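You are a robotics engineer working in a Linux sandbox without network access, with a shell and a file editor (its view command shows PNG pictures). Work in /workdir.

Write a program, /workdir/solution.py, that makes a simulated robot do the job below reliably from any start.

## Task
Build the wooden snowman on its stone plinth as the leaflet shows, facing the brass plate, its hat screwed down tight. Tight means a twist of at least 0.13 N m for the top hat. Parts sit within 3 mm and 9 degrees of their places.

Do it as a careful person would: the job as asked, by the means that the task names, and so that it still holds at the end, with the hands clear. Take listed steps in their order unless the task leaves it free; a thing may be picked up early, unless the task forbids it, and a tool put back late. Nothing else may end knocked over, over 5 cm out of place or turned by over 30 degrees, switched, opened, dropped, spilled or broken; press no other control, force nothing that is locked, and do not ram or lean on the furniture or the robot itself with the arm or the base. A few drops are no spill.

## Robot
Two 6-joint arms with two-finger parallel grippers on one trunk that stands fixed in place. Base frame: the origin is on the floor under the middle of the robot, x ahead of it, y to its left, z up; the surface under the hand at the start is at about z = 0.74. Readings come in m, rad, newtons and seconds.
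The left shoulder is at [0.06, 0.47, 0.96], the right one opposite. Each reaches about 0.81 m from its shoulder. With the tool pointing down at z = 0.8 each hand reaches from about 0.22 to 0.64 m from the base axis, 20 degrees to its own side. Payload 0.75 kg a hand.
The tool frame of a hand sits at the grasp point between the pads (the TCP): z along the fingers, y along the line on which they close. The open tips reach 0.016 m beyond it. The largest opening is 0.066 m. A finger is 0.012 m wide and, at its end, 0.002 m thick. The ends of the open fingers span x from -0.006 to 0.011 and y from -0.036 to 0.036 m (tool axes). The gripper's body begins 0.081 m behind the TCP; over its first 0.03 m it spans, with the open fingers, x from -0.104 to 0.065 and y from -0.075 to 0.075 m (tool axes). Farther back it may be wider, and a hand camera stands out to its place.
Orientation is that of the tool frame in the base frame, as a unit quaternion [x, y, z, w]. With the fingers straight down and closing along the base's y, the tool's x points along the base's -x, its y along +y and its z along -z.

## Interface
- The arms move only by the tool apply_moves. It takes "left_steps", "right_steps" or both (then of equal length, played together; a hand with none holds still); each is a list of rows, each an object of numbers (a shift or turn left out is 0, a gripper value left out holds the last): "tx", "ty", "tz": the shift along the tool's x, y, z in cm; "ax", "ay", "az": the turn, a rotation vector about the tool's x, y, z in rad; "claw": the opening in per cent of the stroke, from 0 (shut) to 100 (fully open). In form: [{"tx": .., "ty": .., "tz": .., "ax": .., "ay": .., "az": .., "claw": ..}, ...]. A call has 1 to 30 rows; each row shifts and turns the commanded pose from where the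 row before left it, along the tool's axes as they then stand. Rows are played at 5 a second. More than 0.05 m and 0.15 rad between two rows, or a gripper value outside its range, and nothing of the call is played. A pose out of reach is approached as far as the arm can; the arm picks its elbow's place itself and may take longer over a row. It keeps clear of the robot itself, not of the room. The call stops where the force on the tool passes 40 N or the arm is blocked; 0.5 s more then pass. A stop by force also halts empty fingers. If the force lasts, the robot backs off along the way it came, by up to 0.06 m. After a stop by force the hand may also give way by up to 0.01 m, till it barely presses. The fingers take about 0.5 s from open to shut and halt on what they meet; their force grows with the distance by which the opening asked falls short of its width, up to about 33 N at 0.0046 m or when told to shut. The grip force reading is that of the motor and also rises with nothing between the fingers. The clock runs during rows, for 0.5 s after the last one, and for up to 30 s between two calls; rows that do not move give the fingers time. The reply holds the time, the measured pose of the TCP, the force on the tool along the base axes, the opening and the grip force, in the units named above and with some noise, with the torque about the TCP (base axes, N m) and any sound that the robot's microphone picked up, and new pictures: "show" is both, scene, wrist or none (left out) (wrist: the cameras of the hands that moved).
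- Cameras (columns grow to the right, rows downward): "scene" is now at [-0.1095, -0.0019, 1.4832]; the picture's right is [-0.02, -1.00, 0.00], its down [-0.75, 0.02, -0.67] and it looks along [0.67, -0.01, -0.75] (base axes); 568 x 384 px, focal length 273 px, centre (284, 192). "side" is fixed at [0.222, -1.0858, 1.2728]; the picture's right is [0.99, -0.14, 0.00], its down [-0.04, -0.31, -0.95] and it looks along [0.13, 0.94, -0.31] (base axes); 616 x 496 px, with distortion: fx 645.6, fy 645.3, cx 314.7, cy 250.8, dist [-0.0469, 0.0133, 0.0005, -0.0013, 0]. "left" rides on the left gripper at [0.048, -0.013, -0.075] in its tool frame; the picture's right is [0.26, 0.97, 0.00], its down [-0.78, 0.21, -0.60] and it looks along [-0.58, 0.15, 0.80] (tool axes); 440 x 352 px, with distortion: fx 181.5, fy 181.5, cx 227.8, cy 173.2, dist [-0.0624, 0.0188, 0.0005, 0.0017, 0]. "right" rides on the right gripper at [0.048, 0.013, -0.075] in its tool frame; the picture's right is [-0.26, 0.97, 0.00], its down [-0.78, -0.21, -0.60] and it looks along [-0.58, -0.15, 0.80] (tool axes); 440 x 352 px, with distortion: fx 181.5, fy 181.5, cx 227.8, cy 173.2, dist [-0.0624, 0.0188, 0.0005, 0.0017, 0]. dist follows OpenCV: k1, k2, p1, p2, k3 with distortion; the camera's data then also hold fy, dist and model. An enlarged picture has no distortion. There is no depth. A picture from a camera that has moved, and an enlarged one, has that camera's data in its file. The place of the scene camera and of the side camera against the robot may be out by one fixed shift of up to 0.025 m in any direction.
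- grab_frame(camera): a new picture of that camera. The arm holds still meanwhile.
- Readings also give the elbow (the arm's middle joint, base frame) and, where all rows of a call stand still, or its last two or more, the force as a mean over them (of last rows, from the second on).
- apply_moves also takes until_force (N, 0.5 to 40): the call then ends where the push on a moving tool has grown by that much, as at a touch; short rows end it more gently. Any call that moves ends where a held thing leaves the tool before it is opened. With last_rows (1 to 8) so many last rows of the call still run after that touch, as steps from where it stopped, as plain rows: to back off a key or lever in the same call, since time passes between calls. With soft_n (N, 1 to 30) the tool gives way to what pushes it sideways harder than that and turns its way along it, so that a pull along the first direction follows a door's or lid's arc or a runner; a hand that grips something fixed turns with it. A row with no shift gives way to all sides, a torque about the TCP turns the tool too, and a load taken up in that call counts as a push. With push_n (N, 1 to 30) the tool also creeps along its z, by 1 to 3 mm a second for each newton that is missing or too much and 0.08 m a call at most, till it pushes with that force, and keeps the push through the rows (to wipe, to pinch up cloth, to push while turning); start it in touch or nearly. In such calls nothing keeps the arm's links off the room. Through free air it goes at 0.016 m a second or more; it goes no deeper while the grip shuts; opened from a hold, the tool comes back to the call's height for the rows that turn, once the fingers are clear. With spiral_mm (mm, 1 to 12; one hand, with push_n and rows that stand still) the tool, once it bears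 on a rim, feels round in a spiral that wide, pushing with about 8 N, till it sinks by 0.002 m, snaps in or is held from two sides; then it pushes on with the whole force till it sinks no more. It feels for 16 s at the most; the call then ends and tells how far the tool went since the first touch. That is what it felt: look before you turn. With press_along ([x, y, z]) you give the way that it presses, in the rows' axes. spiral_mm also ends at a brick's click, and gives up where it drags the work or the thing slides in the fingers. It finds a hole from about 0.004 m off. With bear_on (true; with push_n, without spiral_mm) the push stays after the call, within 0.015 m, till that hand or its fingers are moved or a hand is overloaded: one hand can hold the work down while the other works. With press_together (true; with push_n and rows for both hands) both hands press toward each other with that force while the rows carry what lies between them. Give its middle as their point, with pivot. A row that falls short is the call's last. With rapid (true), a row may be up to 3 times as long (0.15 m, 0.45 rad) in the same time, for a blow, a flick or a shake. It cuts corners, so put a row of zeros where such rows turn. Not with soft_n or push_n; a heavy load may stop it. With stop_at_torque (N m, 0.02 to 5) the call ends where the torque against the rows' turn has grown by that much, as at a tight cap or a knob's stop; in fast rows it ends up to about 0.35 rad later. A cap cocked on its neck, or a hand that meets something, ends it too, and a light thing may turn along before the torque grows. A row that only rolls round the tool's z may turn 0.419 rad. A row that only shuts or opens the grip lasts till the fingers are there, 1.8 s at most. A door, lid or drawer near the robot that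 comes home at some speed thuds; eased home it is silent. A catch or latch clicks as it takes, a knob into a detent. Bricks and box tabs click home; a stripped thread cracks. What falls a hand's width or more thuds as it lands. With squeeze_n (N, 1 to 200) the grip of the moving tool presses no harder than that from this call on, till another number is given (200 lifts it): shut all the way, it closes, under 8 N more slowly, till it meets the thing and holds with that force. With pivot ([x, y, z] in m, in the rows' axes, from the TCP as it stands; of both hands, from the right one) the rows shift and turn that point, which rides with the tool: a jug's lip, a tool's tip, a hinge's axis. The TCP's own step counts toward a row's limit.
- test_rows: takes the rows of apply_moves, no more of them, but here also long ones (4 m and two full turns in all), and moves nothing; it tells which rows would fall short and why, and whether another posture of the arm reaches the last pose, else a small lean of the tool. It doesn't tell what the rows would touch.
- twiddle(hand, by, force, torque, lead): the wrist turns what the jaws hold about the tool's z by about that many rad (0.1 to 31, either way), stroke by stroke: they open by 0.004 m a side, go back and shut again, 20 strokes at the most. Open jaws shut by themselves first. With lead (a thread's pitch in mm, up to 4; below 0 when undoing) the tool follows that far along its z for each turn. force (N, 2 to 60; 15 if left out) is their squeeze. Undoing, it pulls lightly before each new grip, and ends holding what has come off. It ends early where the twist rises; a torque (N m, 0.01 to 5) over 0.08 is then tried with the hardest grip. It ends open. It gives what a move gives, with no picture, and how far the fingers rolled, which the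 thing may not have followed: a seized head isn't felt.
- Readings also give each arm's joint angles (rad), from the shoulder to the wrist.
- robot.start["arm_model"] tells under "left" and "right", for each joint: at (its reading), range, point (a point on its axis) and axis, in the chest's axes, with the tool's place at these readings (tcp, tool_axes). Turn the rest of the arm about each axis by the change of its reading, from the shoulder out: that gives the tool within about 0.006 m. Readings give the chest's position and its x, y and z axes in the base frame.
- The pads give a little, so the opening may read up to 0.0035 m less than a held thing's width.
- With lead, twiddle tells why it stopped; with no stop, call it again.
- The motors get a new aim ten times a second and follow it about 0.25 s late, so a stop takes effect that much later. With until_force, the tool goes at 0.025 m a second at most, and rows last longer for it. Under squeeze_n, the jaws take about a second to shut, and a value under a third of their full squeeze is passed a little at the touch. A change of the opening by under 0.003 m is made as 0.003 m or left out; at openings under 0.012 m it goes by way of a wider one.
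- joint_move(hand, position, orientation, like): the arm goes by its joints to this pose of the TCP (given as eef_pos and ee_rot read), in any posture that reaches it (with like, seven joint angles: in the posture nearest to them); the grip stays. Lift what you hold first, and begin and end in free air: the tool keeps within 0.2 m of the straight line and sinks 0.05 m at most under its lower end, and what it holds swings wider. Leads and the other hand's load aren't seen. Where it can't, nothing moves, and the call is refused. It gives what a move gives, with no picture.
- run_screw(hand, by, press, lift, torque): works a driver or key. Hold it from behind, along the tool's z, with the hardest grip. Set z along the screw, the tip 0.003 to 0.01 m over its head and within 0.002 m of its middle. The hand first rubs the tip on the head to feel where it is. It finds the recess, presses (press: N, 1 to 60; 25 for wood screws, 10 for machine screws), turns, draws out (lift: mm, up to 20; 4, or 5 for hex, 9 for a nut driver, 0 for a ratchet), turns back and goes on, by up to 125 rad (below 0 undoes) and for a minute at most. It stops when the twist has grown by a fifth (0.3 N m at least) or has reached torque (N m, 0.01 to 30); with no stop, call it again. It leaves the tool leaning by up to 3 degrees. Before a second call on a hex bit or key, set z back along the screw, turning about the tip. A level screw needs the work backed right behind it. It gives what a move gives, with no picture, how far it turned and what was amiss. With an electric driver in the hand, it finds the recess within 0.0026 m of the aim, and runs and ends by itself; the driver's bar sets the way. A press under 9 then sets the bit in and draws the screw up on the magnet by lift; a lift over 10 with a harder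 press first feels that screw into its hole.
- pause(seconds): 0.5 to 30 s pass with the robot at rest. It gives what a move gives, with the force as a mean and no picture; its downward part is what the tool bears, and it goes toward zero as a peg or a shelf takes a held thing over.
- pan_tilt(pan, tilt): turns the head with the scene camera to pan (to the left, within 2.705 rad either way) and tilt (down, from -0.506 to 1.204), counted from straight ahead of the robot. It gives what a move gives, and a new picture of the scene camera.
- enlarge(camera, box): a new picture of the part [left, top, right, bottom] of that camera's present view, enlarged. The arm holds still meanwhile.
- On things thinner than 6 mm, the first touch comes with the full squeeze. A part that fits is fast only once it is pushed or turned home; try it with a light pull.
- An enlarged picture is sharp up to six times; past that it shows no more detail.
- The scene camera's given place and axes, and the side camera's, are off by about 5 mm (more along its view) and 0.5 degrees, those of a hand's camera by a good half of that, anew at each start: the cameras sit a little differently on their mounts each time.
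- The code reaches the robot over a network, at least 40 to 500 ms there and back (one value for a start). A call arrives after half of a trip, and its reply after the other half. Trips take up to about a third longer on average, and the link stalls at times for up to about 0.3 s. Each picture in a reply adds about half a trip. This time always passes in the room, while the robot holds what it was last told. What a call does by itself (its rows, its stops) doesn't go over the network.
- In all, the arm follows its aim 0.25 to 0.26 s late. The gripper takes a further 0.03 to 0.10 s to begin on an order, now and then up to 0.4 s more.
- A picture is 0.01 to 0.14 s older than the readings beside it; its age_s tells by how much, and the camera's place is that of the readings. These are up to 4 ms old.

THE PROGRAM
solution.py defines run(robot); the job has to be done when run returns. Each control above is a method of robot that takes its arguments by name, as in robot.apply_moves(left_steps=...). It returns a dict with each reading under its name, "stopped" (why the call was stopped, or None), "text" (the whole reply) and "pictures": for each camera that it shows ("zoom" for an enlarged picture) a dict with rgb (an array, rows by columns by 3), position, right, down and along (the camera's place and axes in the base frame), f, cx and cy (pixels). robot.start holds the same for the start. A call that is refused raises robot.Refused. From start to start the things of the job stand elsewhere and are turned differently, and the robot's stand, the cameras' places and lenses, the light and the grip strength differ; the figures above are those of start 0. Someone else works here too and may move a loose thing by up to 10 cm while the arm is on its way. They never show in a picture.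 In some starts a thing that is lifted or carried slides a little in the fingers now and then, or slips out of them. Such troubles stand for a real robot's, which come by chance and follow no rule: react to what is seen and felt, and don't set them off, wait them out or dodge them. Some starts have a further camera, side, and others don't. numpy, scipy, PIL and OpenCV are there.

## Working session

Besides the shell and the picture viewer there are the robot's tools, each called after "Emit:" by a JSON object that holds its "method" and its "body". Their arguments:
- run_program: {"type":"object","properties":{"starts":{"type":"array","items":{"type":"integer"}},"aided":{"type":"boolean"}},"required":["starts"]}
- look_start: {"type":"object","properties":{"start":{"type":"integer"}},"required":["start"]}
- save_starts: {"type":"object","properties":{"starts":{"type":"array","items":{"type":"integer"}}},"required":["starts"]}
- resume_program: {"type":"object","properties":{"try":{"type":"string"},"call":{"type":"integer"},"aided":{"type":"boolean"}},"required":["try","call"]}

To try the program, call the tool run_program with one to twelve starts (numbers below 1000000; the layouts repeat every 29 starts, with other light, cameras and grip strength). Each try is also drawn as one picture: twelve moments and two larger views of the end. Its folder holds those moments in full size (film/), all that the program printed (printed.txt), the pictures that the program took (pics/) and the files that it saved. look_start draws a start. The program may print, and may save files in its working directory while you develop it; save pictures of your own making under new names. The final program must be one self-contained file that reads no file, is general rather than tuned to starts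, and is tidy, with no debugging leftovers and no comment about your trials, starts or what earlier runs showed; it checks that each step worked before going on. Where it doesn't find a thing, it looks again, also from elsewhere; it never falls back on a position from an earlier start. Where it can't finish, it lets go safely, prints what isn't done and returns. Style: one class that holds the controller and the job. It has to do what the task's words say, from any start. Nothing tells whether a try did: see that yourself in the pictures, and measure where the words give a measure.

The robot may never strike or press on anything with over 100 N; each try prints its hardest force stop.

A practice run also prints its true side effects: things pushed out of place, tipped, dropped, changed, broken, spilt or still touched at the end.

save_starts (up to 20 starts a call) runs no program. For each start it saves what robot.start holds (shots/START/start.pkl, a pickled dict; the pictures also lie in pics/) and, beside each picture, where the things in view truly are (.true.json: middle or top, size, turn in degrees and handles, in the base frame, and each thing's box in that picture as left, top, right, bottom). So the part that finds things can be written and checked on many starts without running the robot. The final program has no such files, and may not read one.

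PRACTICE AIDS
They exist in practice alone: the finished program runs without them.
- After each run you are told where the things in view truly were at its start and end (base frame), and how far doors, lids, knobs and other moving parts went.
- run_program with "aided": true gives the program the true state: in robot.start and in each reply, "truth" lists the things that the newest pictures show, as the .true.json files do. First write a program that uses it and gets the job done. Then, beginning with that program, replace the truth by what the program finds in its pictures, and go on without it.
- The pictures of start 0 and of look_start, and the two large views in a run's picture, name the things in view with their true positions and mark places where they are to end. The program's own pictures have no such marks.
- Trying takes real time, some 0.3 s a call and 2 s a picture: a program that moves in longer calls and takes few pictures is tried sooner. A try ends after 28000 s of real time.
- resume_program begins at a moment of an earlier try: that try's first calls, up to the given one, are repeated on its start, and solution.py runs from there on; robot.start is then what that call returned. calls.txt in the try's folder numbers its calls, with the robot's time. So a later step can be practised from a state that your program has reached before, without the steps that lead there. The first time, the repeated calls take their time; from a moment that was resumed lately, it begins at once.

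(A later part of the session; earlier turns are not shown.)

```bash
cd /workdir; grep -vE "^ +(joints|\[)" runs/017*/log.txt | cut -c1-130
```

```text
PLAN nose 4.463859537703382 right 90.00000000000001 0.012400000000000001 [0.009000000000000001, 0.005, -0.002, -0.004]
take off [ 0.45 -0.22  0.17] [ 0.46 -0.26 -0.79]
width 0.0112 0.012400000000000001
in hand [-0.33  0.12 -0.    0.05  0.1   0.12]
hover 8 [-0.22 -0.11  0.5   3.63  0.38  8.47] [ -2.78  -6.6  -17.49  -1.19   5.82   9.99]
hover 5 [-0.2  -0.65  0.03  0.23 -0.35  5.61] [ -3.07  -7.07 -13.81   9.86   3.86  -3.02]
hover 2.5 [-0.4   0.49 -0.08 -0.01 -0.89  5.49] [ -6.83  -6.84 -14.93  -2.07   0.86   7.5 ]
in 0.009000000000000001 [-0.79  0.23 -0.04 -0.98 -2.73 15.02] [-13.29  -5.69 -14.68   0.49  -5.94   9.68]
in 0.005 [-1.24  0.6   0.35 -1.2  -4.31 15.26] [-18.93  -4.48 -12.53  16.42  -4.93  -1.93]
in -0.002 [-1.81  0.9   0.12 -1.65 -7.25 15.4 ] [-28.21  -3.58 -13.76   9.16  -5.51   4.19]
in -0.004 [-1.96  0.83  0.19 -1.79 -9.03 14.76] [-33.47  -3.37 -13.41   7.4   -7.96   4.13]
left [ 0. -0.  0.  0. -0.  0.]
PLAN left arm 0.42999022488295147 right 30.000000000000004 0.014 [0.012, 0.008, -0.002, -0.004]
take off [ 0.88 -1.88  0.68] [-0.71 -3.59 17.26]
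  REPLY 234 apply_moves time: 336.3 | left_eef_pos: [0.3751, 0.4701, 1.149] | left_ee_rot: [0.001, 0.991, 0.001, 0.136] | left_for
Traceback (most recent call last):
  File "solution.py", line 1044, in run
    for n in list(PARTS)[4:8]: b.mount(n); b.dump(n)
                               ~~~~~~~^^^
  File "solution.py", line 989, in mount
    self.take(arm, name, hop)
    ~~~~~~~~~^^^^^^^^^^^^^^^^
  File "solution.py", line 908, in take
    self.glide(arm, world(thing) @ hop.grip)
    ~~~~~~~~~~^^^^^^^^^^^^^^^^^^^^^^^^^^^^^^
  File "solution.py", line 747, in glide
    self.follow(arm, self.line(arm, tool, pace))
    ~~~~~~~~~~~^^^^^^^^^^^^^^^^^^^^^^^^^^^^^^^^^
  File "solution.py", line 1025, in follow
    Builder.follow(s,arm,path); print('   joints off',np.rint((arm.joints-path[-1])*1e3).astype(int),'rows',len(path),'sag',np.rin
    ~~~~~~~~~~~~~~^^^^^^^^^^^^
  File "solution.py", line 733, in follow
    ways = self.play(arm, path)
  File "solution.py", line 728, in play
    raise Trouble(f'the {arm.name} arm was stopped: {reply["stopped"]}')
<run_path>.Trouble: the right arm was stopped: stopped in row 4 (right hand): the force on the tool passed its limit at 40 N (the 
```

```bash
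cd /workdir; ls; wc -l src/*.py dev/*.py; cat mk.sh; cat src/a_geom.py src/b_shapes.py
```

```text
b0.pkl
dev
ident.npy
load.py
m.png
m2.png
mk.sh
mont.py
pics
runs
shots
side0.pkl
solution.py
src
start0
t1.py
t10.py
t11.py
t12.py
t13.py
t2.py
t3.py
t4.py
t5.py
t6.py
t7.py
t8.py
t9.py
   76 src/a_geom.py
  145 src/b_shapes.py
  127 src/c_parts.py
  186 src/d_fit.py
   61 src/e_arm.py
   66 src/f_plan.py
  329 src/g_builder.py
   57 dev/base.py
   36 dev/ctl.py
   22 dev/e1.py
   16 dev/e2.py
   14 dev/e3.py
   24 dev/e4.py
   11 dev/e5.py
    5 dev/e6.py
   12 dev/e7.py
   50 dev/hooks.py
   13 dev/lay.py
   16 dev/rect.py
   82 dev/tools.py
 1348 total
#!/bin/bash
cd /workdir; if [ -z "$1" ]; then cat src/*.py > solution.py; else cat src/*.py dev/hooks.py dev/$1.py > solution.py; fi; python3 -c "import ast;ast.parse(open('/workdir/solution.py').read())"
"""Builds the wooden snowman on its stone plinth, as the leaflet shows.

The joints' readings are degrees off, so every grip and every fit is steered by sight: the
outlines of measured shapes are laid over the pictures of the hand cameras and the head camera.
"""
import itertools
from types import SimpleNamespace as Record

import cv2
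import numpy as np
from scipy.spatial import ConvexHull
from scipy.spatial.transform import Rotation

MM = 1e-3
DEG = np.pi / 180
X, Y, Z = np.eye(3)


# ---------------------------------------------------------------- poses

def rot(vector):
    return cv2.Rodrigues(np.asarray(vector, float))[0]


def rotvec(matrix):
    return Rotation.from_matrix(matrix[:3, :3]).as_rotvec()


def pose(turn=np.eye(3), place=(0, 0, 0)):
    """A 4 x 4 pose from a rotation (matrix or vector) and a place."""
    result = np.eye(4)
    result[:3, :3] = turn if np.ndim(turn) == 2 else rot(turn)
    result[:3, 3] = place
    return result


def shift(vector):
    return pose(place=vector)


def inverse(frame):
    return pose(frame[:3, :3].T, -frame[:3, :3].T @ frame[:3, 3])


def carry(frame, points):
    return np.asarray(points, float) @ frame[:3, :3].T + frame[:3, 3]


def unit(vectors):
    vectors = np.asarray(vectors, float)
    return vectors / np.maximum(np.linalg.norm(vectors, axis=-1, keepdims=True), 1e-12)


def twist(start, end):
    """Turn and shift from one pose to another, in the axes of the first."""
    step = inverse(start) @ end
    return np.r_[rotvec(step), step[:3, 3]]


def moved(frame, step):
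    return frame @ pose(step[:3], step[3:])


def swing(start, end):
    """The least rotation vector that turns one direction into another."""
    axis = np.cross(start, end)
    return unit(axis) * np.arctan2(np.linalg.norm(axis), np.dot(start, end))


def heading(frame):
    return np.arctan2(frame[1, 0], frame[0, 0])


def wrap(angle, period=2 * np.pi):
    return (angle + period / 2) % period - period / 2


# ---------------------------------------------------------------- shapes (given in mm)
# A shape is a list of pieces. A piece has edge samples (point, two normals, kind, tint), which
# give its outline from any eye, and convex solids (planes), which hide things and must be missed.

RIM, CREASE, MARK = range(3)
TINTS = {'any': (.33, .34, .33), 'dark': (-.33, -.34, -.33), 'pale': (.33, .34, .33),
         'wood': (.9, .1, -1), 'red': (.9, -.7, -.2), 'green': (-.8, 1, -.2)}
TINT_NAMES = list(TINTS)


def edge_samples(points, first, second, kind, tint):
    points, first, second = (a.reshape(-1, 3) for a in np.broadcast_arrays(points, first, second))
    if tint is None:
        return np.zeros((0, 11))
    return np.c_[points * MM, first, second, np.tile([kind, TINT_NAMES.index(tint)], (len(points), 1))]


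def solid(corners):
    corners = np.reshape(corners, (-1, 3)) * MM
    hull, middle = ConvexHull(corners), (corners.min(0) + corners.max(0)) / 2
    return Record(planes=np.unique(hull.equations.round(6), axis=0), facets=corners[hull.simplices],
                  middle=middle, radius=np.linalg.norm(corners - middle, axis=1).max())


def between(start, end, spacing):
    count = max(1, round(np.linalg.norm(np.subtract(end, start)) / spacing))
    return start + np.subtract(end, start) * ((np.arange(count) + .5) / count)[:, None]


def polyhedron(corners, tint=None, creases=None, spacing=1.0):
    corners = np.reshape(corners, (-1, 3)).astype(float)
    hull, rows = ConvexHull(corners), [np.zeros((0, 11))]
    for face, neighbours in enumerate(hull.neighbors):
        for other in neighbours[neighbours > face]:
            first, second = hull.equations[[face, other], :3]
            if first @ second < .999:
                points = between(*corners[np.intersect1d(*hull.simplices[[face, other]])], spacing)
                rows += [edge_samples(points, first, second, RIM, tint),
                         edge_samples(points, first, second, CREASE, creases)]
    return Record(edges=np.vstack(rows), solids=[solid(corners)])


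def cuboid(xs, ys, zs):
    return [(x, y, z) for x in xs for y in ys for z in zs]


def spokes(count, phase=0.0):
    angles = (np.arange(count) + phase) * 2 * np.pi / count
    return np.c_[np.cos(angles), np.sin(angles), np.zeros(count)]


def turned(profile, tint=None, spacing=1.0, sectors=96):
    """A convex body of revolution about z; its profile (radius, height) runs upward."""
    profile = np.array([(0, profile[0][1]), *profile, (0, profile[-1][1])], float)
    normals = unit(np.diff(profile, axis=0)[:, ::-1] * (1, -1))

    def spin(pairs, phase=0.0, count=sectors):
        pairs = np.reshape(pairs, (-1, 1, 2))
        return pairs[..., :1] * spokes(count, phase) + pairs[..., 1:] * Z

    rows = [edge_samples(spin(profile[1:-1]), spin(normals[:-1]), spin(normals[1:]), RIM, tint)]
    for low, high, normal in zip(profile[1:-2], profile[2:-1], normals[1:-1]):
        rows.append(edge_samples(spin(between(low, high, spacing)), spin(normal, -.5), spin(normal, .5), RIM, tint))
    coarse = profile[1:-1:1 + len(profile) // 12]
    return Record(edges=np.vstack(rows), solids=[solid(spin(np.vstack([coarse, profile[-2]]), count=16))])


def ball(radius, half_height):
    top = np.arcsin(half_height / radius)
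    angles = np.linspace(-top, top, 37)
    return turned(np.c_[np.cos(angles), np.sin(angles)] * radius, 'any', spacing=5)


def spot(middle, normal, radius, tint):
    """A round mark or mouth on a surface."""
    outward = spokes(32) @ rot(swing(Z, unit(normal)) + 1e-9).T
    return Record(edges=edge_samples(middle + radius * outward, unit(normal), outward, MARK, tint), solids=[])


def patch(corners, normal, tint, spacing=.7):
    """A mark or mouth with straight sides on a flat surface."""
    corners, rows = np.array(corners, float), []
    for start, end in zip(corners, np.roll(corners, 1, axis=0)):
        outward = unit(np.cross(end - start, normal))
        outward *= np.sign(outward @ (start - corners.mean(0)))
        rows.append(edge_samples(between(start, end, spacing), np.array(normal, float), outward, MARK, tint))
    return Record(edges=np.vstack(rows), solids=[])


def bore(height, tint='dark', half=5.27):
    """The mouth of a square hole in a level face."""
    return patch([(half * x, half * y, height) for x, y in ((1, 1), (1, -1), (-1, -1), (-1, 1))],
                 Z * np.sign(height), tint)


def bearing(azimuth, elevation):
    """A direction from the snowman's front (-y) toward its +x side, and upward, in degrees."""
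    return rot(Z * azimuth * DEG) @ rot(-X * elevation * DEG) @ -Y


def at(place, turn=(0, 0, 0)):
    """A pose from a place in mm and a rotation vector in degrees."""
    return pose(np.multiply(turn, DEG), np.multiply(place, MM))


def solids_at(piece, frame):
    back = inverse(frame)
    return [Record(planes=s.planes @ back, facets=carry(frame, s.facets), middle=carry(frame, s.middle),
                   radius=s.radius) for s in piece.solids]


def placed(piece, frame):
    edges = piece.edges.copy()
    edges[:, :9] = (edges[:, :9].reshape(-1, 3) @ frame[:3, :3].T).reshape(-1, 9)
    edges[:, :3] += frame[:3, 3]
    return Record(edges=edges, solids=solids_at(piece, frame))


def skin(piece, spacing):
    """Points all over the surface of a piece's solids, about so far apart."""
    points = []
    for facet in np.vstack([s.facets for s in piece.solids]):
        count = 1 + int(np.ptp(facet, axis=0).max() * 1.5 / spacing)
        shares = np.array([(i, j, count - i - j) for i in range(count + 1) for j in range(count + 1 - i)])
        points.append(shares @ facet / count)
    points = np.vstack([s.facets.reshape(-1, 3) for s in piece.solids] + points)
    return points[np.unique(points // spacing, axis=0, return_index=True)[1]]


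def gaps(points, solids, limit=.05):
    """How far each point lies from the nearest of the solids, at least; below zero inside one."""
    result = np.full(len(points), limit)
    low, high = points.min(0), points.max(0)
    for item in solids:
        if np.linalg.norm(item.middle - np.clip(item.middle, low, high)) < item.radius + limit:
            near = np.flatnonzero(((points - item.middle) ** 2).sum(1) < (item.radius + limit) ** 2)
            result[near] = np.minimum(result[near], (points[near] @ item.planes[:, :3].T + item.planes[:, 3]).max(1))
    return result


def shape(*pieces):
    edges = np.vstack([piece.edges for piece in pieces])
    return Record(edges=edges, solids=[s for piece in pieces for s in piece.solids])
```

```bash
cd /workdir; cat src/c_parts.py src/d_fit.py
```

```text
# ---------------------------------------------------------------- the kit
# The plinth's frame has its front, with the brass plate, toward -y. A peg's frame lies at its tip.

TABLE = .74
POST, SOCKET = np.array([0, 14, 0]), np.array([68, -34, 30])
ARM_RISE, NOSE_RISE = 30, 10


def earmuff_side(side):
    bends = [[(12, 0), (12, 4), (22, -.5), (19.5, -3.5)], [(19.5, -3.5), (22, -.5), (26.5, -8.5), (23, -10.3)]]
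    return [*[polyhedron([(side * x, y, z) for x, z in bend for y in (-10, 10)], 'green') for bend in bends],
            placed(turned([(11, 22), (11, 28)], 'green'), at((0, 0, -18), 90 * side * Y))]


SHAPES = {
    'plinth': shape(
        polyhedron(cuboid((-100, 100), (-65, 65), (0, 30)), 'any', 'any', 2.5),
        polyhedron(np.array(cuboid((-5, 5), (-5, 5), (30, 171)) + cuboid((-3, 3), (-3, 3), (174,))) + POST, 'wood'),
        placed(turned([(2.5, 174), (2.5, 188.5)]), at(POST)),
        *[spot(SOCKET * (side, 1, 1), Z, radius, tint)
          for side in (-1, 1) for radius, tint in ((3, 'dark'), (6.3, 'wood'))],
        patch([(-45, -65.5, 6), (45, -65.5, 6), (45, -65.5, 24), (-45, -65.5, 24)], -Y, 'wood', 2)),
    'block': shape(
        polyhedron(cuboid((-65, 65), (-110, 110), (0, 24)), 'wood', 'any', 2.5),
        polyhedron(cuboid((-47, -23), (-92, -72), (24, 58)), 'any'),
        polyhedron(cuboid((-8, 8), (15, 35), (24, 56)))),
    'large': shape(ball(29, 26), bore(26), bore(-26)),
    'buttoned': shape(
        ball(24.5, 21.5), bore(21.5), bore(-21.5),
        *[spot(24.3 * bearing(90 * side, ARM_RISE), bearing(90 * side, ARM_RISE), 3.2, 'dark') for side in (-1, 1)],
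        *[spot(24.5 * bearing(0, rise), bearing(0, rise), 3.5, 'dark') for rise in (-22, .5, 23)]),
    'head': shape(
        ball(21, 18), bore(18), bore(-18), spot(20.8 * bearing(0, NOSE_RISE), bearing(0, NOSE_RISE), 2.9, 'dark'),
        *[spot(21 * bearing(25.3 * side, 27.6), bearing(25.3 * side, 27.6), 2.5, 'dark') for side in (-1, 1)]),
    'scarf': shape(turned([(16.3, -4.5), (18.9, -2.5), (18.9, 2.5), (16.3, 4.5)], 'red'),
                   bore(4.5, 'any'), bore(-4.5, 'any')),
    'hat': shape(turned([(25, 0), (25, 3.5)], 'dark'), turned([(14.3, 3.5), (15.9, 32)], 'dark')),
    'earmuffs': shape(polyhedron(cuboid((-12, 12), (-10, 10), (0, 4)), 'green'), bore(4, 'any'),
                      *earmuff_side(1), *earmuff_side(-1)),
    'arm': shape(
        turned([(2.2, 0), (2.95, 1), (2.95, 37.2)], 'dark'), turned([(6, 37.2), (6, 42.4)]),
        turned([(5.2, 42.4), (7.05, 47), (7.05, 57.1), (5, 61.75), (1, 64)], 'red')),
    'nose': shape(
        turned([(2, 0), (2.7, 1), (2.7, 10)], 'dark'),
        turned([(6.1, 10), (6.4, 12), (5.9, 24), (1.6, 42)], 'red')),
    'broom': shape(
        turned([(2.2, 0), (2.9, 1), (2.9, 83)], 'dark'),
        turned([(5.9, 83), (6.5, 93)], 'red'), turned([(6.5, 93), (10.9, 119)], 'wood')),
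    'tree': shape(
        turned([(2.2, 0), (3, 1), (3, 15)], 'dark'), turned([(6, 15), (6, 23.8)], 'dark'),
        turned([(17, 23.8), (20.8, 26.1), (20.8, 33.4), (12.6, 48.4)], 'green'),
        turned([(13.2, 48.4), (16.2, 50.2), (16.2, 57.3), (9.6, 73)], 'green'),
        turned([(9.3, 73), (11.6, 74.2), (11.6, 81), (.9, 99)], 'green')),
}


ROUND = 24
SPINS = np.array([pose(Z * step * 2 * np.pi / ROUND) for step in range(ROUND)])


def grips(height, width, leans, depth=8, best=15, cost=0.0, spins=range(ROUND), aside=0):
    """Ways to pinch a part's axis at a height, `depth` beyond the TCP, from each side of it.

    A lean tips the tool from along the axis (0) so that its camera looks at the part's lower end."""
    barred = np.where(np.isin(range(ROUND), spins), 0, np.inf)
    return [Record(tools=SPINS @ at((aside, 0, height), -lean * Y) @ at((3, 0, depth), 180 * Y), width=width * MM,
                   costs=barred + cost + ((lean - best) / 35) ** 2) for lean in leans]


def part(kind, holds, seat, entry, turns=1, home=None, bed=0):
    """A part's grips, its seat on the plinth and how far it runs in there, how many turns about its
    axis look alike, and for a trimming its home on the block and how deep it sits there."""
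    return Record(shape=SHAPES[kind], kind=kind, grips=holds, seat=seat, entry=entry * MM, turns=turns,
                  home=home, bed=bed * MM)


def arm_part(side):
    seat = at(POST + 103.5 * Z + 11.5 * bearing(90 * side, ARM_RISE), side * (90 - ARM_RISE) * Y)
    return part('arm', grips(52, 14, range(-10, 71, 10), best=25), seat, 13, home=at((35 * side, -25, 12)), bed=12)


PARTS = {
    'large ball': part('large', grips(0, 58, range(0, 56, 5), best=30), at(POST + 56 * Z), 158.5, 4),
    'buttoned ball': part('buttoned', grips(0, 49, range(-20, 51, 10)), at(POST + 103.5 * Z), 106.5),
    'scarf': part('scarf', grips(0, 37.8, range(-10, 41, 10), 13, best=5), at(POST + 129.5 * Z), 63.5, 4),
    'head': part('head', grips(0, 42, range(-20, 51, 10)), at(POST + 152 * Z), 54.5),
    'nose': part('nose', grips(20, 12.4, range(-10, 101, 10), 9, best=30),
                 at(POST + 152 * Z + 10.8 * bearing(0, NOSE_RISE), (90 - NOSE_RISE) * X), 10, ROUND,
                 at((-35, -83.3, 47.8), 90 * X), 9),
    'left arm': arm_part(1),
    'right arm': arm_part(-1),
    'earmuffs': part('earmuffs', grips(-17, 57, range(-20, 61, 10), 9, spins=(6, 18))
                     + grips(-1, 20, range(-10, 61, 10), 11, 30, 1, (0, 12), -18)
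                     + grips(-17, 22, range(20, 81, 10), 10, 40, 1.5, (0, 12), -25.5),
                     at(POST + 170 * Z), 18.5, 2, at((0, 25, 56)), 30),
    'hat': part('hat', grips(18, 30.5, range(-10, 31, 5), 6, best=0), at(POST + 174 * Z), 14.5, ROUND),
    'tree': part('tree', grips(77.5, 23.2, range(-10, 81, 10), best=35) + grips(54, 32.4, range(-10, 81, 10), best=35),
                 at(SOCKET - 15 * Z), 15, ROUND, at((35, 80, 9)), 15),
    'broom': part('broom', grips(88, 12.4, range(30, 91, 10), best=40), at(SOCKET * (-1, 1, 1) - 18 * Z), 18, ROUND,
                  at((-35, 80, 6)), 18),
}


# ---------------------------------------------------------------- the hand

FINGER = [(16, -.8, 8.9, 0, 2), (-25, -15.1, 17.6, 3.8, 18.5), (-50, -25, 29, 6, 27), (-81, -25, 22, 6, 27)]


def finger_corners(levels):
    return [(x, y, z) for z, back, front, inner, outer in levels for x in (back, front) for y in (inner, outer)]


def both_fingers(piece, width):
    """A finger and its mirror image, so far apart."""
    return shape(*[placed(piece, np.diag([1, side, 1, 1]) @ shift(Y * width / 2)) for side in (1, -1)])


FINGER_TIP = polyhedron(finger_corners(FINGER[:2]), 'dark', spacing=.5)
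FINGER_TIP.edges = FINGER_TIP.edges[FINGER_TIP.edges[:, 2] > -23 * MM]
WHOLE_FINGER = shape(*[polyhedron(finger_corners(FINGER[i:i + 2])) for i in range(3)])
PALM = shape(polyhedron(cuboid((-37, 37), (-75, 75), (-135, -81))),
             polyhedron(cuboid((-104, -37), (-35, 35), (-135, -81))),
             polyhedron(cuboid((37, 65), (-26, 26), (-111, -65))),
             polyhedron(cuboid((-40, 40), (-40, 40), (-240, -135))))
FINGER_SKIN, PALM_SKIN = skin(WHOLE_FINGER, 5 * MM), skin(PALM, 15 * MM)

# ---------------------------------------------------------------- laying shapes over pictures

def picture(raw):
    """An undistorted picture with its lens, and its tints' slopes for the edge search."""
    colours = cv2.GaussianBlur(np.asarray(raw['rgb'], np.float32), (0, 0), .8)
    layers = np.array([colours @ np.float32(tint) for tint in TINTS.values()])
    slopes = np.stack(np.gradient(layers, axis=(2, 1)), axis=-1)
    axes = Rotation.from_matrix(np.array([raw['right'], raw['down'], raw['along']]).T).as_matrix()
    return Record(colours=colours, slopes=slopes, size=np.array(colours.shape[1::-1]), focal=raw['f'],
                  centre=np.array([raw['cx'], raw['cy']]) - .5, told=pose(axes, raw['position']))


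def pixels(pic, points):
    """Where points given in the camera's axes lie in the picture."""
    return pic.centre + pic.focal * points[..., :2] / np.maximum(points[..., 2:], 1e-4)


def doubt(turn=0.0, slide=0.0):
    """The covariance of a pose from its deviations about and along its own axes, in degrees and mm."""
    return np.diag(np.r_[np.ones(3) * turn * DEG, np.ones(3) * slide * MM] ** 2)


def loosen(item, spread):
    """Lets the next fit move a body from where it is by about this spread."""
    sizes, axes = np.linalg.eigh(spread)
    keep = sizes > 1e-14
    item.spread, item.modes, item.amounts = spread, axes[:, keep] * np.sqrt(sizes[keep]), np.zeros(keep.sum())
    return item


def body(frame, spread=doubt(), parent=None, **more):
    """A pose to be fitted; with a parent, it rides on that body."""
    return loosen(Record(frame=frame.copy(), parent=parent, **more), spread)


def world(item):
    return item.frame if item.parent is None else world(item.parent) @ item.frame


def lineage(item):
    return [] if item is None else [item] + lineage(item.parent)


def hidden(points, eye, solids, margin):
    """Which points have one of the solids, grown by the margin, between them and the eye."""
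    result = np.zeros(len(points), bool)
    rays = unit(eye - points)
    for item in solids:
        near = np.flatnonzero(np.linalg.norm(np.cross(item.middle - points, rays), axis=1) < item.radius + margin)
        if len(near):
            height = points[near] @ item.planes[:, :3].T + item.planes[:, 3] - margin
            rate = rays[near] @ item.planes[:, :3].T
            reach = -height / np.where(np.abs(rate) < 1e-9, 1e-9, rate)
            enter = np.where(rate < 0, reach, 0).max(1)
            leave = np.where(rate >= 0, reach, np.inf).min(1)
            result[near] |= (leave > np.maximum(enter, 2 * MM)) & (enter < np.linalg.norm(eye - points[near], axis=1))
    return result


def outline(sight, spacing=4):
    """The visible edge samples of a sighted shape: points, pixels, outward normals and tints."""
    camera, frame = world(sight.camera), world(sight.body)
    edges, eye = sight.body.shape.edges, carry(inverse(frame), camera[:3, 3])
    rays = unit(eye - edges[:, :3])
    first, second = (edges[:, 3:6] * rays).sum(1), (edges[:, 6:9] * rays).sum(1)
    keep = np.choose(edges[:, 9].astype(int), [first * second < 0, np.minimum(first, second) > .15, first > .25])
    edges, first, second = edges[keep], first[keep, None], second[keep, None]
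    relative = inverse(camera) @ frame
    normals = ((edges[:, 6:9] * first - edges[:, 3:6] * second) * np.sign(first)) @ relative[:3, :3].T
    points = carry(relative, edges[:, :3])
    places = pixels(sight.pic, points)
    inside = np.flatnonzero((points[:, 2] > .01) & (places > 3).all(1) & (places < sight.pic.size - 4).all(1))
    cells = (places[inside] // spacing) @ (1, 1000) + edges[inside, 10] * 1e6
    keep = inside[np.unique(cells, return_index=True)[1]]
    keep = keep[~hidden(edges[keep, :3], eye, sight.body.shape.solids, -.3 * MM)]
    for other in sight.screens:
        to_other = inverse(world(other)) @ frame
        keep = keep[~hidden(carry(to_other, edges[keep, :3]), carry(to_other, eye), other.shape.solids, .4 * MM)]
    return Record(points=edges[keep, :3], places=places[keep], normals=unit(normals[keep, :2]),
                  tints=edges[keep, 10].astype(int))


def contrast(pic, line, places):
    """The slope of each sample's tint across the outline, at pixel places (samples first)."""
    columns, rows = np.moveaxis(np.clip(np.rint(places), 0, pic.size - 1).astype(int), -1, 0)
    slope = -(pic.slopes[line.tints[:, None], rows, columns] * line.normals[:, None].astype(np.float32)).sum(-1)
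    return np.where(line.tints[:, None] == 0, np.abs(slope), np.maximum(slope, 0))


def nearest_edges(pic, line, reach):
    """For each sample, the offset along its normal to the likeliest edge, and that edge's weight."""
    steps = np.arange(-reach - 2, reach + 3)
    along = line.normals[:, ::-1] * (1, -1)
    profile = 0
    for aside in (-1.3, 0, 1.3):
        places = np.float32((line.places + aside * along)[:, None] + steps[:, None] * line.normals[:, None])
        profile = profile + cv2.remap(pic.colours, places, None, cv2.INTER_LINEAR, borderMode=cv2.BORDER_REPLICATE) / 3
    tints = np.array(list(TINTS.values()))[line.tints]
    slope = ((profile[:, :-2] - profile[:, 2:]) * tints[:, None]).sum(-1) / 2
    slope = np.where(line.tints[:, None] == 0, np.abs(slope), slope)
    before, here, after = slope[:, :-2], slope[:, 1:-1], slope[:, 2:]
    weight = np.where((here > before) & (here >= after) & (here > 1.5), here / (np.abs(here) + 5), 0)
    best = (weight * np.exp(-(steps[2:-2] / (reach + 1)) ** 2)).argmax(1)
    before, here, after, weight = (a[np.arange(len(best)), best] for a in (before, here, after, weight))
    return steps[2:-2][best] + .5 * (after - before) / np.maximum(2 * here - before - after, 1e-6), weight


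def pixel_rates(sight, line, bodies):
    """How the samples move in the picture with each mode of the bodies: samples x 2 x modes."""
    camera = world(sight.camera)
    points = carry(world(sight.body), line.points)
    seen = carry(inverse(camera), points)
    lens = (camera[:3, :2].T - (seen[:, :2] / seen[:, 2:])[..., None] * camera[:3, 2]) * sight.pic.focal / seen[:, 2:, None]
    columns = []
    for item in bodies:
        sign = sum(item is b for b in lineage(sight.body)) - sum(item is b for b in lineage(sight.camera))
        frame = world(item)
        turns, slides = (frame[:3, :3] @ item.modes[:3]).T, (frame[:3, :3] @ item.modes[3:]).T
        columns.append(sign * (np.cross(turns, (points - frame[:3, 3])[:, None]) + slides))
    return lens @ np.concatenate(columns, axis=1).transpose(0, 2, 1)


def nudge(bodies, amounts):
    for item in bodies:
        own, amounts = np.split(amounts, [len(item.amounts)])
        item.amounts = item.amounts + own
        item.frame = moved(item.frame, item.modes @ own)


def search(sights, bodies, trials=6000):
    """Tries a grid of the deviations that move the outlines in one picture most, and takes the best match."""
    lines = [outline(sight) for sight in sights]
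    count = sum(len(line.points) for line in lines)
    if count < 12:
        return
    every = 1 + count // 260
    rates = np.vstack([pixel_rates(sight, line, bodies) for sight, line in zip(sights, lines)])[::every]
    line = Record(**{name: np.concatenate([getattr(one, name) for one in lines])[::every] for name in vars(lines[0])})
    _, sizes, modes = np.linalg.svd(rates.reshape(-1, rates.shape[2]) / np.sqrt(len(rates)), full_matrices=False)
    sizes, modes, pitch = 2.7 * sizes[:3], modes[:3], 1.5
    while np.prod(2 * (sizes // pitch) + 1) > trials:
        pitch *= 1.1
    axes = [np.arange(-(size // pitch), size // pitch + 1) * pitch * 2.7 / max(size, 1e-9) for size in sizes]
    grid = np.stack(np.meshgrid(*axes), -1).reshape(-1, len(axes)) @ modes
    pic = sights[0].pic
    if pitch > 2.2:
        soft = [cv2.GaussianBlur(layer, (0, 0), pitch / 2.5) * np.sqrt(pitch / 2) for layer in pic.slopes]
        pic = Record(slopes=np.array(soft), size=pic.size)
    slope = contrast(pic, line, line.places[:, None] + (rates @ grid.T).transpose(0, 2, 1))
    weights = np.where(line.tints == 0, .5, 1)
    score = weights @ (slope / (slope + 6)) / weights.sum() - .004 * (grid ** 2).sum(1)
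    nudge(bodies, grid[score.argmax()])


def refine(sights, bodies, reaches=(6, 4, 2, 2)):
    """Fits the bodies to the edges of all sights; notes each sight's support and each body's spread.

    Each sight's outline may also be a little too wide or too narrow as a whole."""
    count = sum(len(item.amounts) for item in bodies)
    for reach in reaches:
        rates, offsets, weights = [np.zeros((0, count + len(sights)))], [[]], [[]]
        for sight, own in zip(sights, np.eye(len(sights))):
            line = outline(sight)
            sight.count, sight.support = len(line.points), 0.0
            if sight.count:
                offset, weight = nearest_edges(sight.pic, line, reach)
                depth = carry(inverse(world(sight.camera)) @ world(sight.body), line.points)[:, 2]
                noise = np.hypot(1, sight.pic.focal * .15 * MM / depth)
                sight.support = np.mean((weight > .3) & (np.abs(offset) < 1.2 * noise))
                across = (line.normals[:, None] @ pixel_rates(sight, line, bodies))[:, 0] / noise[:, None]
                rates.append(np.hstack([across, np.tile(.25 * own, (sight.count, 1))]))
                offsets.append(offset / noise)
                weights.append(weight)
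        rates, offsets, weights = np.vstack(rates), np.concatenate(offsets), np.concatenate(weights)
        amounts = np.concatenate([item.amounts for item in bodies] + [np.zeros(len(sights))])
        step = np.zeros(len(amounts))
        for scale in np.geomspace(reach, max(.5, reach / 5), 5):
            trust = weights / (1 + ((offsets - rates @ step) / scale) ** 2) ** 2
            information = rates.T @ (rates * trust[:, None]) + np.eye(len(amounts))
            step = np.linalg.solve(information, rates.T @ (trust * offsets) - amounts)
        nudge(bodies, step)
    spread, start = np.linalg.inv(information), 0
    for item in bodies:
        end = start + len(item.amounts)
        item.spread, start = item.modes @ spread[start:end, start:end] @ item.modes.T, end
```

```bash
cd /workdir; cat src/e_arm.py src/f_plan.py
```

```text
# ---------------------------------------------------------------- the arms

SIDES = {'left': 1, 'right': -1}
LIMITS = np.array([(-3.05, 3.05), (-1.81, 1.22), (.04, 3.1), (-3.05, 3.05), (.1, 2.19), (-3.05, 3.05)])
UPPER_ARM, FOREARM, HAND = np.array([.05955, 0, .3]), .3, .19974
TRUNK = [solid(cuboid((-300, 185), (-600, 600), (0, 850))), solid(cuboid((-300, 0), (-300, 300), (0, 1600))),
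         solid(cuboid((-40, 150), (380, 560), (0, 1000))), solid(cuboid((-40, 150), (-560, -380), (0, 1000)))]


def shoulder(side):
    return np.array([.06, .47 * side, .96])


def chain(side, joints):
    """The frames after each joint, the last one at the tool, and the joints' axes."""
    axes = np.array([-side * Z, Y, Y, -side * X, Y, -side * X])
    links = [shoulder(side), 0 * X, UPPER_ARM, FOREARM * X, 0 * X, 0 * X]
    frames = [np.eye(4)]
    for link, axis, angle in zip(links, axes, joints - np.array([0, 0, np.pi / 2, 0, 0, 0])):
        frames.append(frames[-1] @ pose(axis * angle, link))
    frames = np.array(frames[1:] + [frames[-1] @ pose(Y * np.pi / 2, HAND * X)])
    return frames, np.einsum('nij,nj->ni', frames[:6, :3, :3], axes)


def tool_at(side, joints):
    return chain(side, joints)[0][-1]


def joint_rates(side, joints, frame):
    """The twist of a frame that rides on the hand for each joint's turn: 6 x joints."""
    frames, axes = chain(side, joints)
    return np.hstack([axes @ frame[:3, :3], np.cross(axes, frame[:3, 3] - frames[:6, :3, 3]) @ frame[:3, :3]]).T


def joints_for(side, tools):
    """The joints for one or many tool poses, elbow up and wrist bent; nan where out of reach."""
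    wrist = tools[..., :3, 3] - HAND * tools[..., :3, 2] - shoulder(side)
    out, up, upper = np.hypot(wrist[..., 0], wrist[..., 1]), wrist[..., 2], np.linalg.norm(UPPER_ARM)
    waist, span = np.arctan2(wrist[..., 1], wrist[..., 0]), np.hypot(out, up)
    with np.errstate(invalid='ignore'):
        rise = np.arctan2(up, out) + np.arccos((upper ** 2 + span ** 2 - FOREARM ** 2) / (2 * upper * span))
    lean = np.arctan2(UPPER_ARM[2], UPPER_ARM[0]) - rise
    dip = np.arctan2(upper * np.sin(rise) - up, out - upper * np.cos(rise))
    across = np.stack([-np.sin(waist), np.cos(waist), 0 * waist], -1)
    ahead = np.stack([np.cos(waist) * np.cos(dip), np.sin(waist) * np.cos(dip), -np.sin(dip)], -1)
    seen = np.stack([ahead, across, np.cross(ahead, across)], -2) @ tools[..., :3, :3]
    return np.stack([-side * waist, lean, dip + np.pi / 2 - lean,
                     -side * np.arctan2(seen[..., 1, 2], -seen[..., 2, 2]),
                     np.arccos(np.clip(seen[..., 0, 2], -1, 1)),
                     -side * np.arctan2(seen[..., 0, 1], -seen[..., 0, 0])], -1)


def read_joints(reply, name):
    """An arm's joint angles from a reply, made finer by the reading of its tool's pose."""
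    side, joints = SIDES[name], np.delete(reply[name + '_joint angles'], 2)
    tool, weights = tool_at(side, joints), np.repeat([.7, 4], 3)
    read = pose(Rotation.from_quat(reply[name + '_ee_rot']).as_matrix(), reply[name + '_eef_pos'])
    rates = joint_rates(side, joints, tool) * weights[:, None]
    return joints + np.linalg.solve(rates.T @ rates + np.eye(6), rates.T @ (twist(tool, read) * weights))


# ---------------------------------------------------------------- choosing grips

HOVER, STANDOFF, WIDEST = 8 * MM, 45 * MM, .066


def strain(side, tools):
    """How awkward tool poses are for an arm; infinite where it can't take them."""
    joints = joints_for(side, tools)
    span = np.linalg.norm(tools[..., :3, 3] - HAND * tools[..., :3, 2] - shoulder(side), axis=-1)
    bend = joints[..., 4]
    cost = (np.maximum(span - .5, 0) / .07) ** 2 + (np.maximum(np.abs(bend - 1.25) - .45, 0) / .4) ** 2
    fine = ((joints > LIMITS[:, 0] + .15) & (joints < LIMITS[:, 1] - .15)).all(-1) & (span < .598)
    return np.where(fine, cost, np.inf)


def hand_gaps(tool, width, solids):
    """How near the fingers and the rest of a hand come to the solids, and to the table."""
    finger = FINGER_SKIN + Y * width / 2
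    fingers, palm = carry(tool, np.vstack([finger, finger * (1, -1, 1)])), carry(tool, PALM_SKIN)
    return (min(gaps(fingers, solids, .02).min(), fingers[:, 2].min() - TABLE + 3 * MM),
            min(gaps(palm, solids, .03).min(), palm[:, 2].min() - TABLE - 8 * MM))


def crowding(tools, width, solids):
    """The cost of a hand's nearness to other things in some poses; infinite where it would touch."""
    worst = 0.0
    for tool in tools:
        fingers, palm = hand_gaps(tool, width, solids)
        if fingers < 1 * MM or palm < 7 * MM:
            return np.inf
        worst = max(worst, (max(8 * MM - fingers, 0) / (5 * MM)) ** 2 + (max(22 * MM - palm, 0) / (10 * MM)) ** 2)
    return worst


def opening(width):
    return min(width + 14 * MM, WIDEST)


def grip_costs(side, holds, frame, run, solids, drops=(0,)):
    """For each grip and side of a part that lies at a frame and runs so far along its axis: the cost
    of taking or leaving it there, and from how high it would have to be let go."""
    costs, heights = np.full((len(holds), ROUND), np.inf), np.zeros((len(holds), ROUND))
    for row, hold in enumerate(holds):
        seated = frame @ hold.tools
        raised = frame @ shift(Z * (run + HOVER)) @ hold.tools
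        ways = np.array([seated, seated @ shift(-Z * STANDOFF), raised])
        rolls = np.ptp(joints_for(side, ways), axis=0).max(-1)
        reach = np.where(rolls < 1.2, strain(side, ways).max(0), np.inf) + hold.costs / 2
        for spin in np.flatnonzero(np.isfinite(reach)):
            for drop in drops:
                low = shift(frame[:3, 2] * drop) @ seated[spin]
                way = [low, low @ shift(-Z * STANDOFF / 2), low @ shift(-Z * STANDOFF), (low + raised[spin]) / 2]
                cost = reach[spin] + crowding(way, opening(hold.width), solids) + drop / (12 * MM)
                if cost < costs[row, spin]:
                    costs[row, spin], heights[row, spin] = cost, drop
                elif np.isfinite(cost):
                    break
    return costs, heights


def best_hops(take, leave):
    """For each turn of a part about its axis at its new place: the cheapest grip, and its cost."""
    totals = np.array([(take + np.roll(leave, -turn, axis=1)).ravel() for turn in range(ROUND)])
    return totals.min(1), np.transpose(np.unravel_index(totals.argmin(1), take.shape))
```

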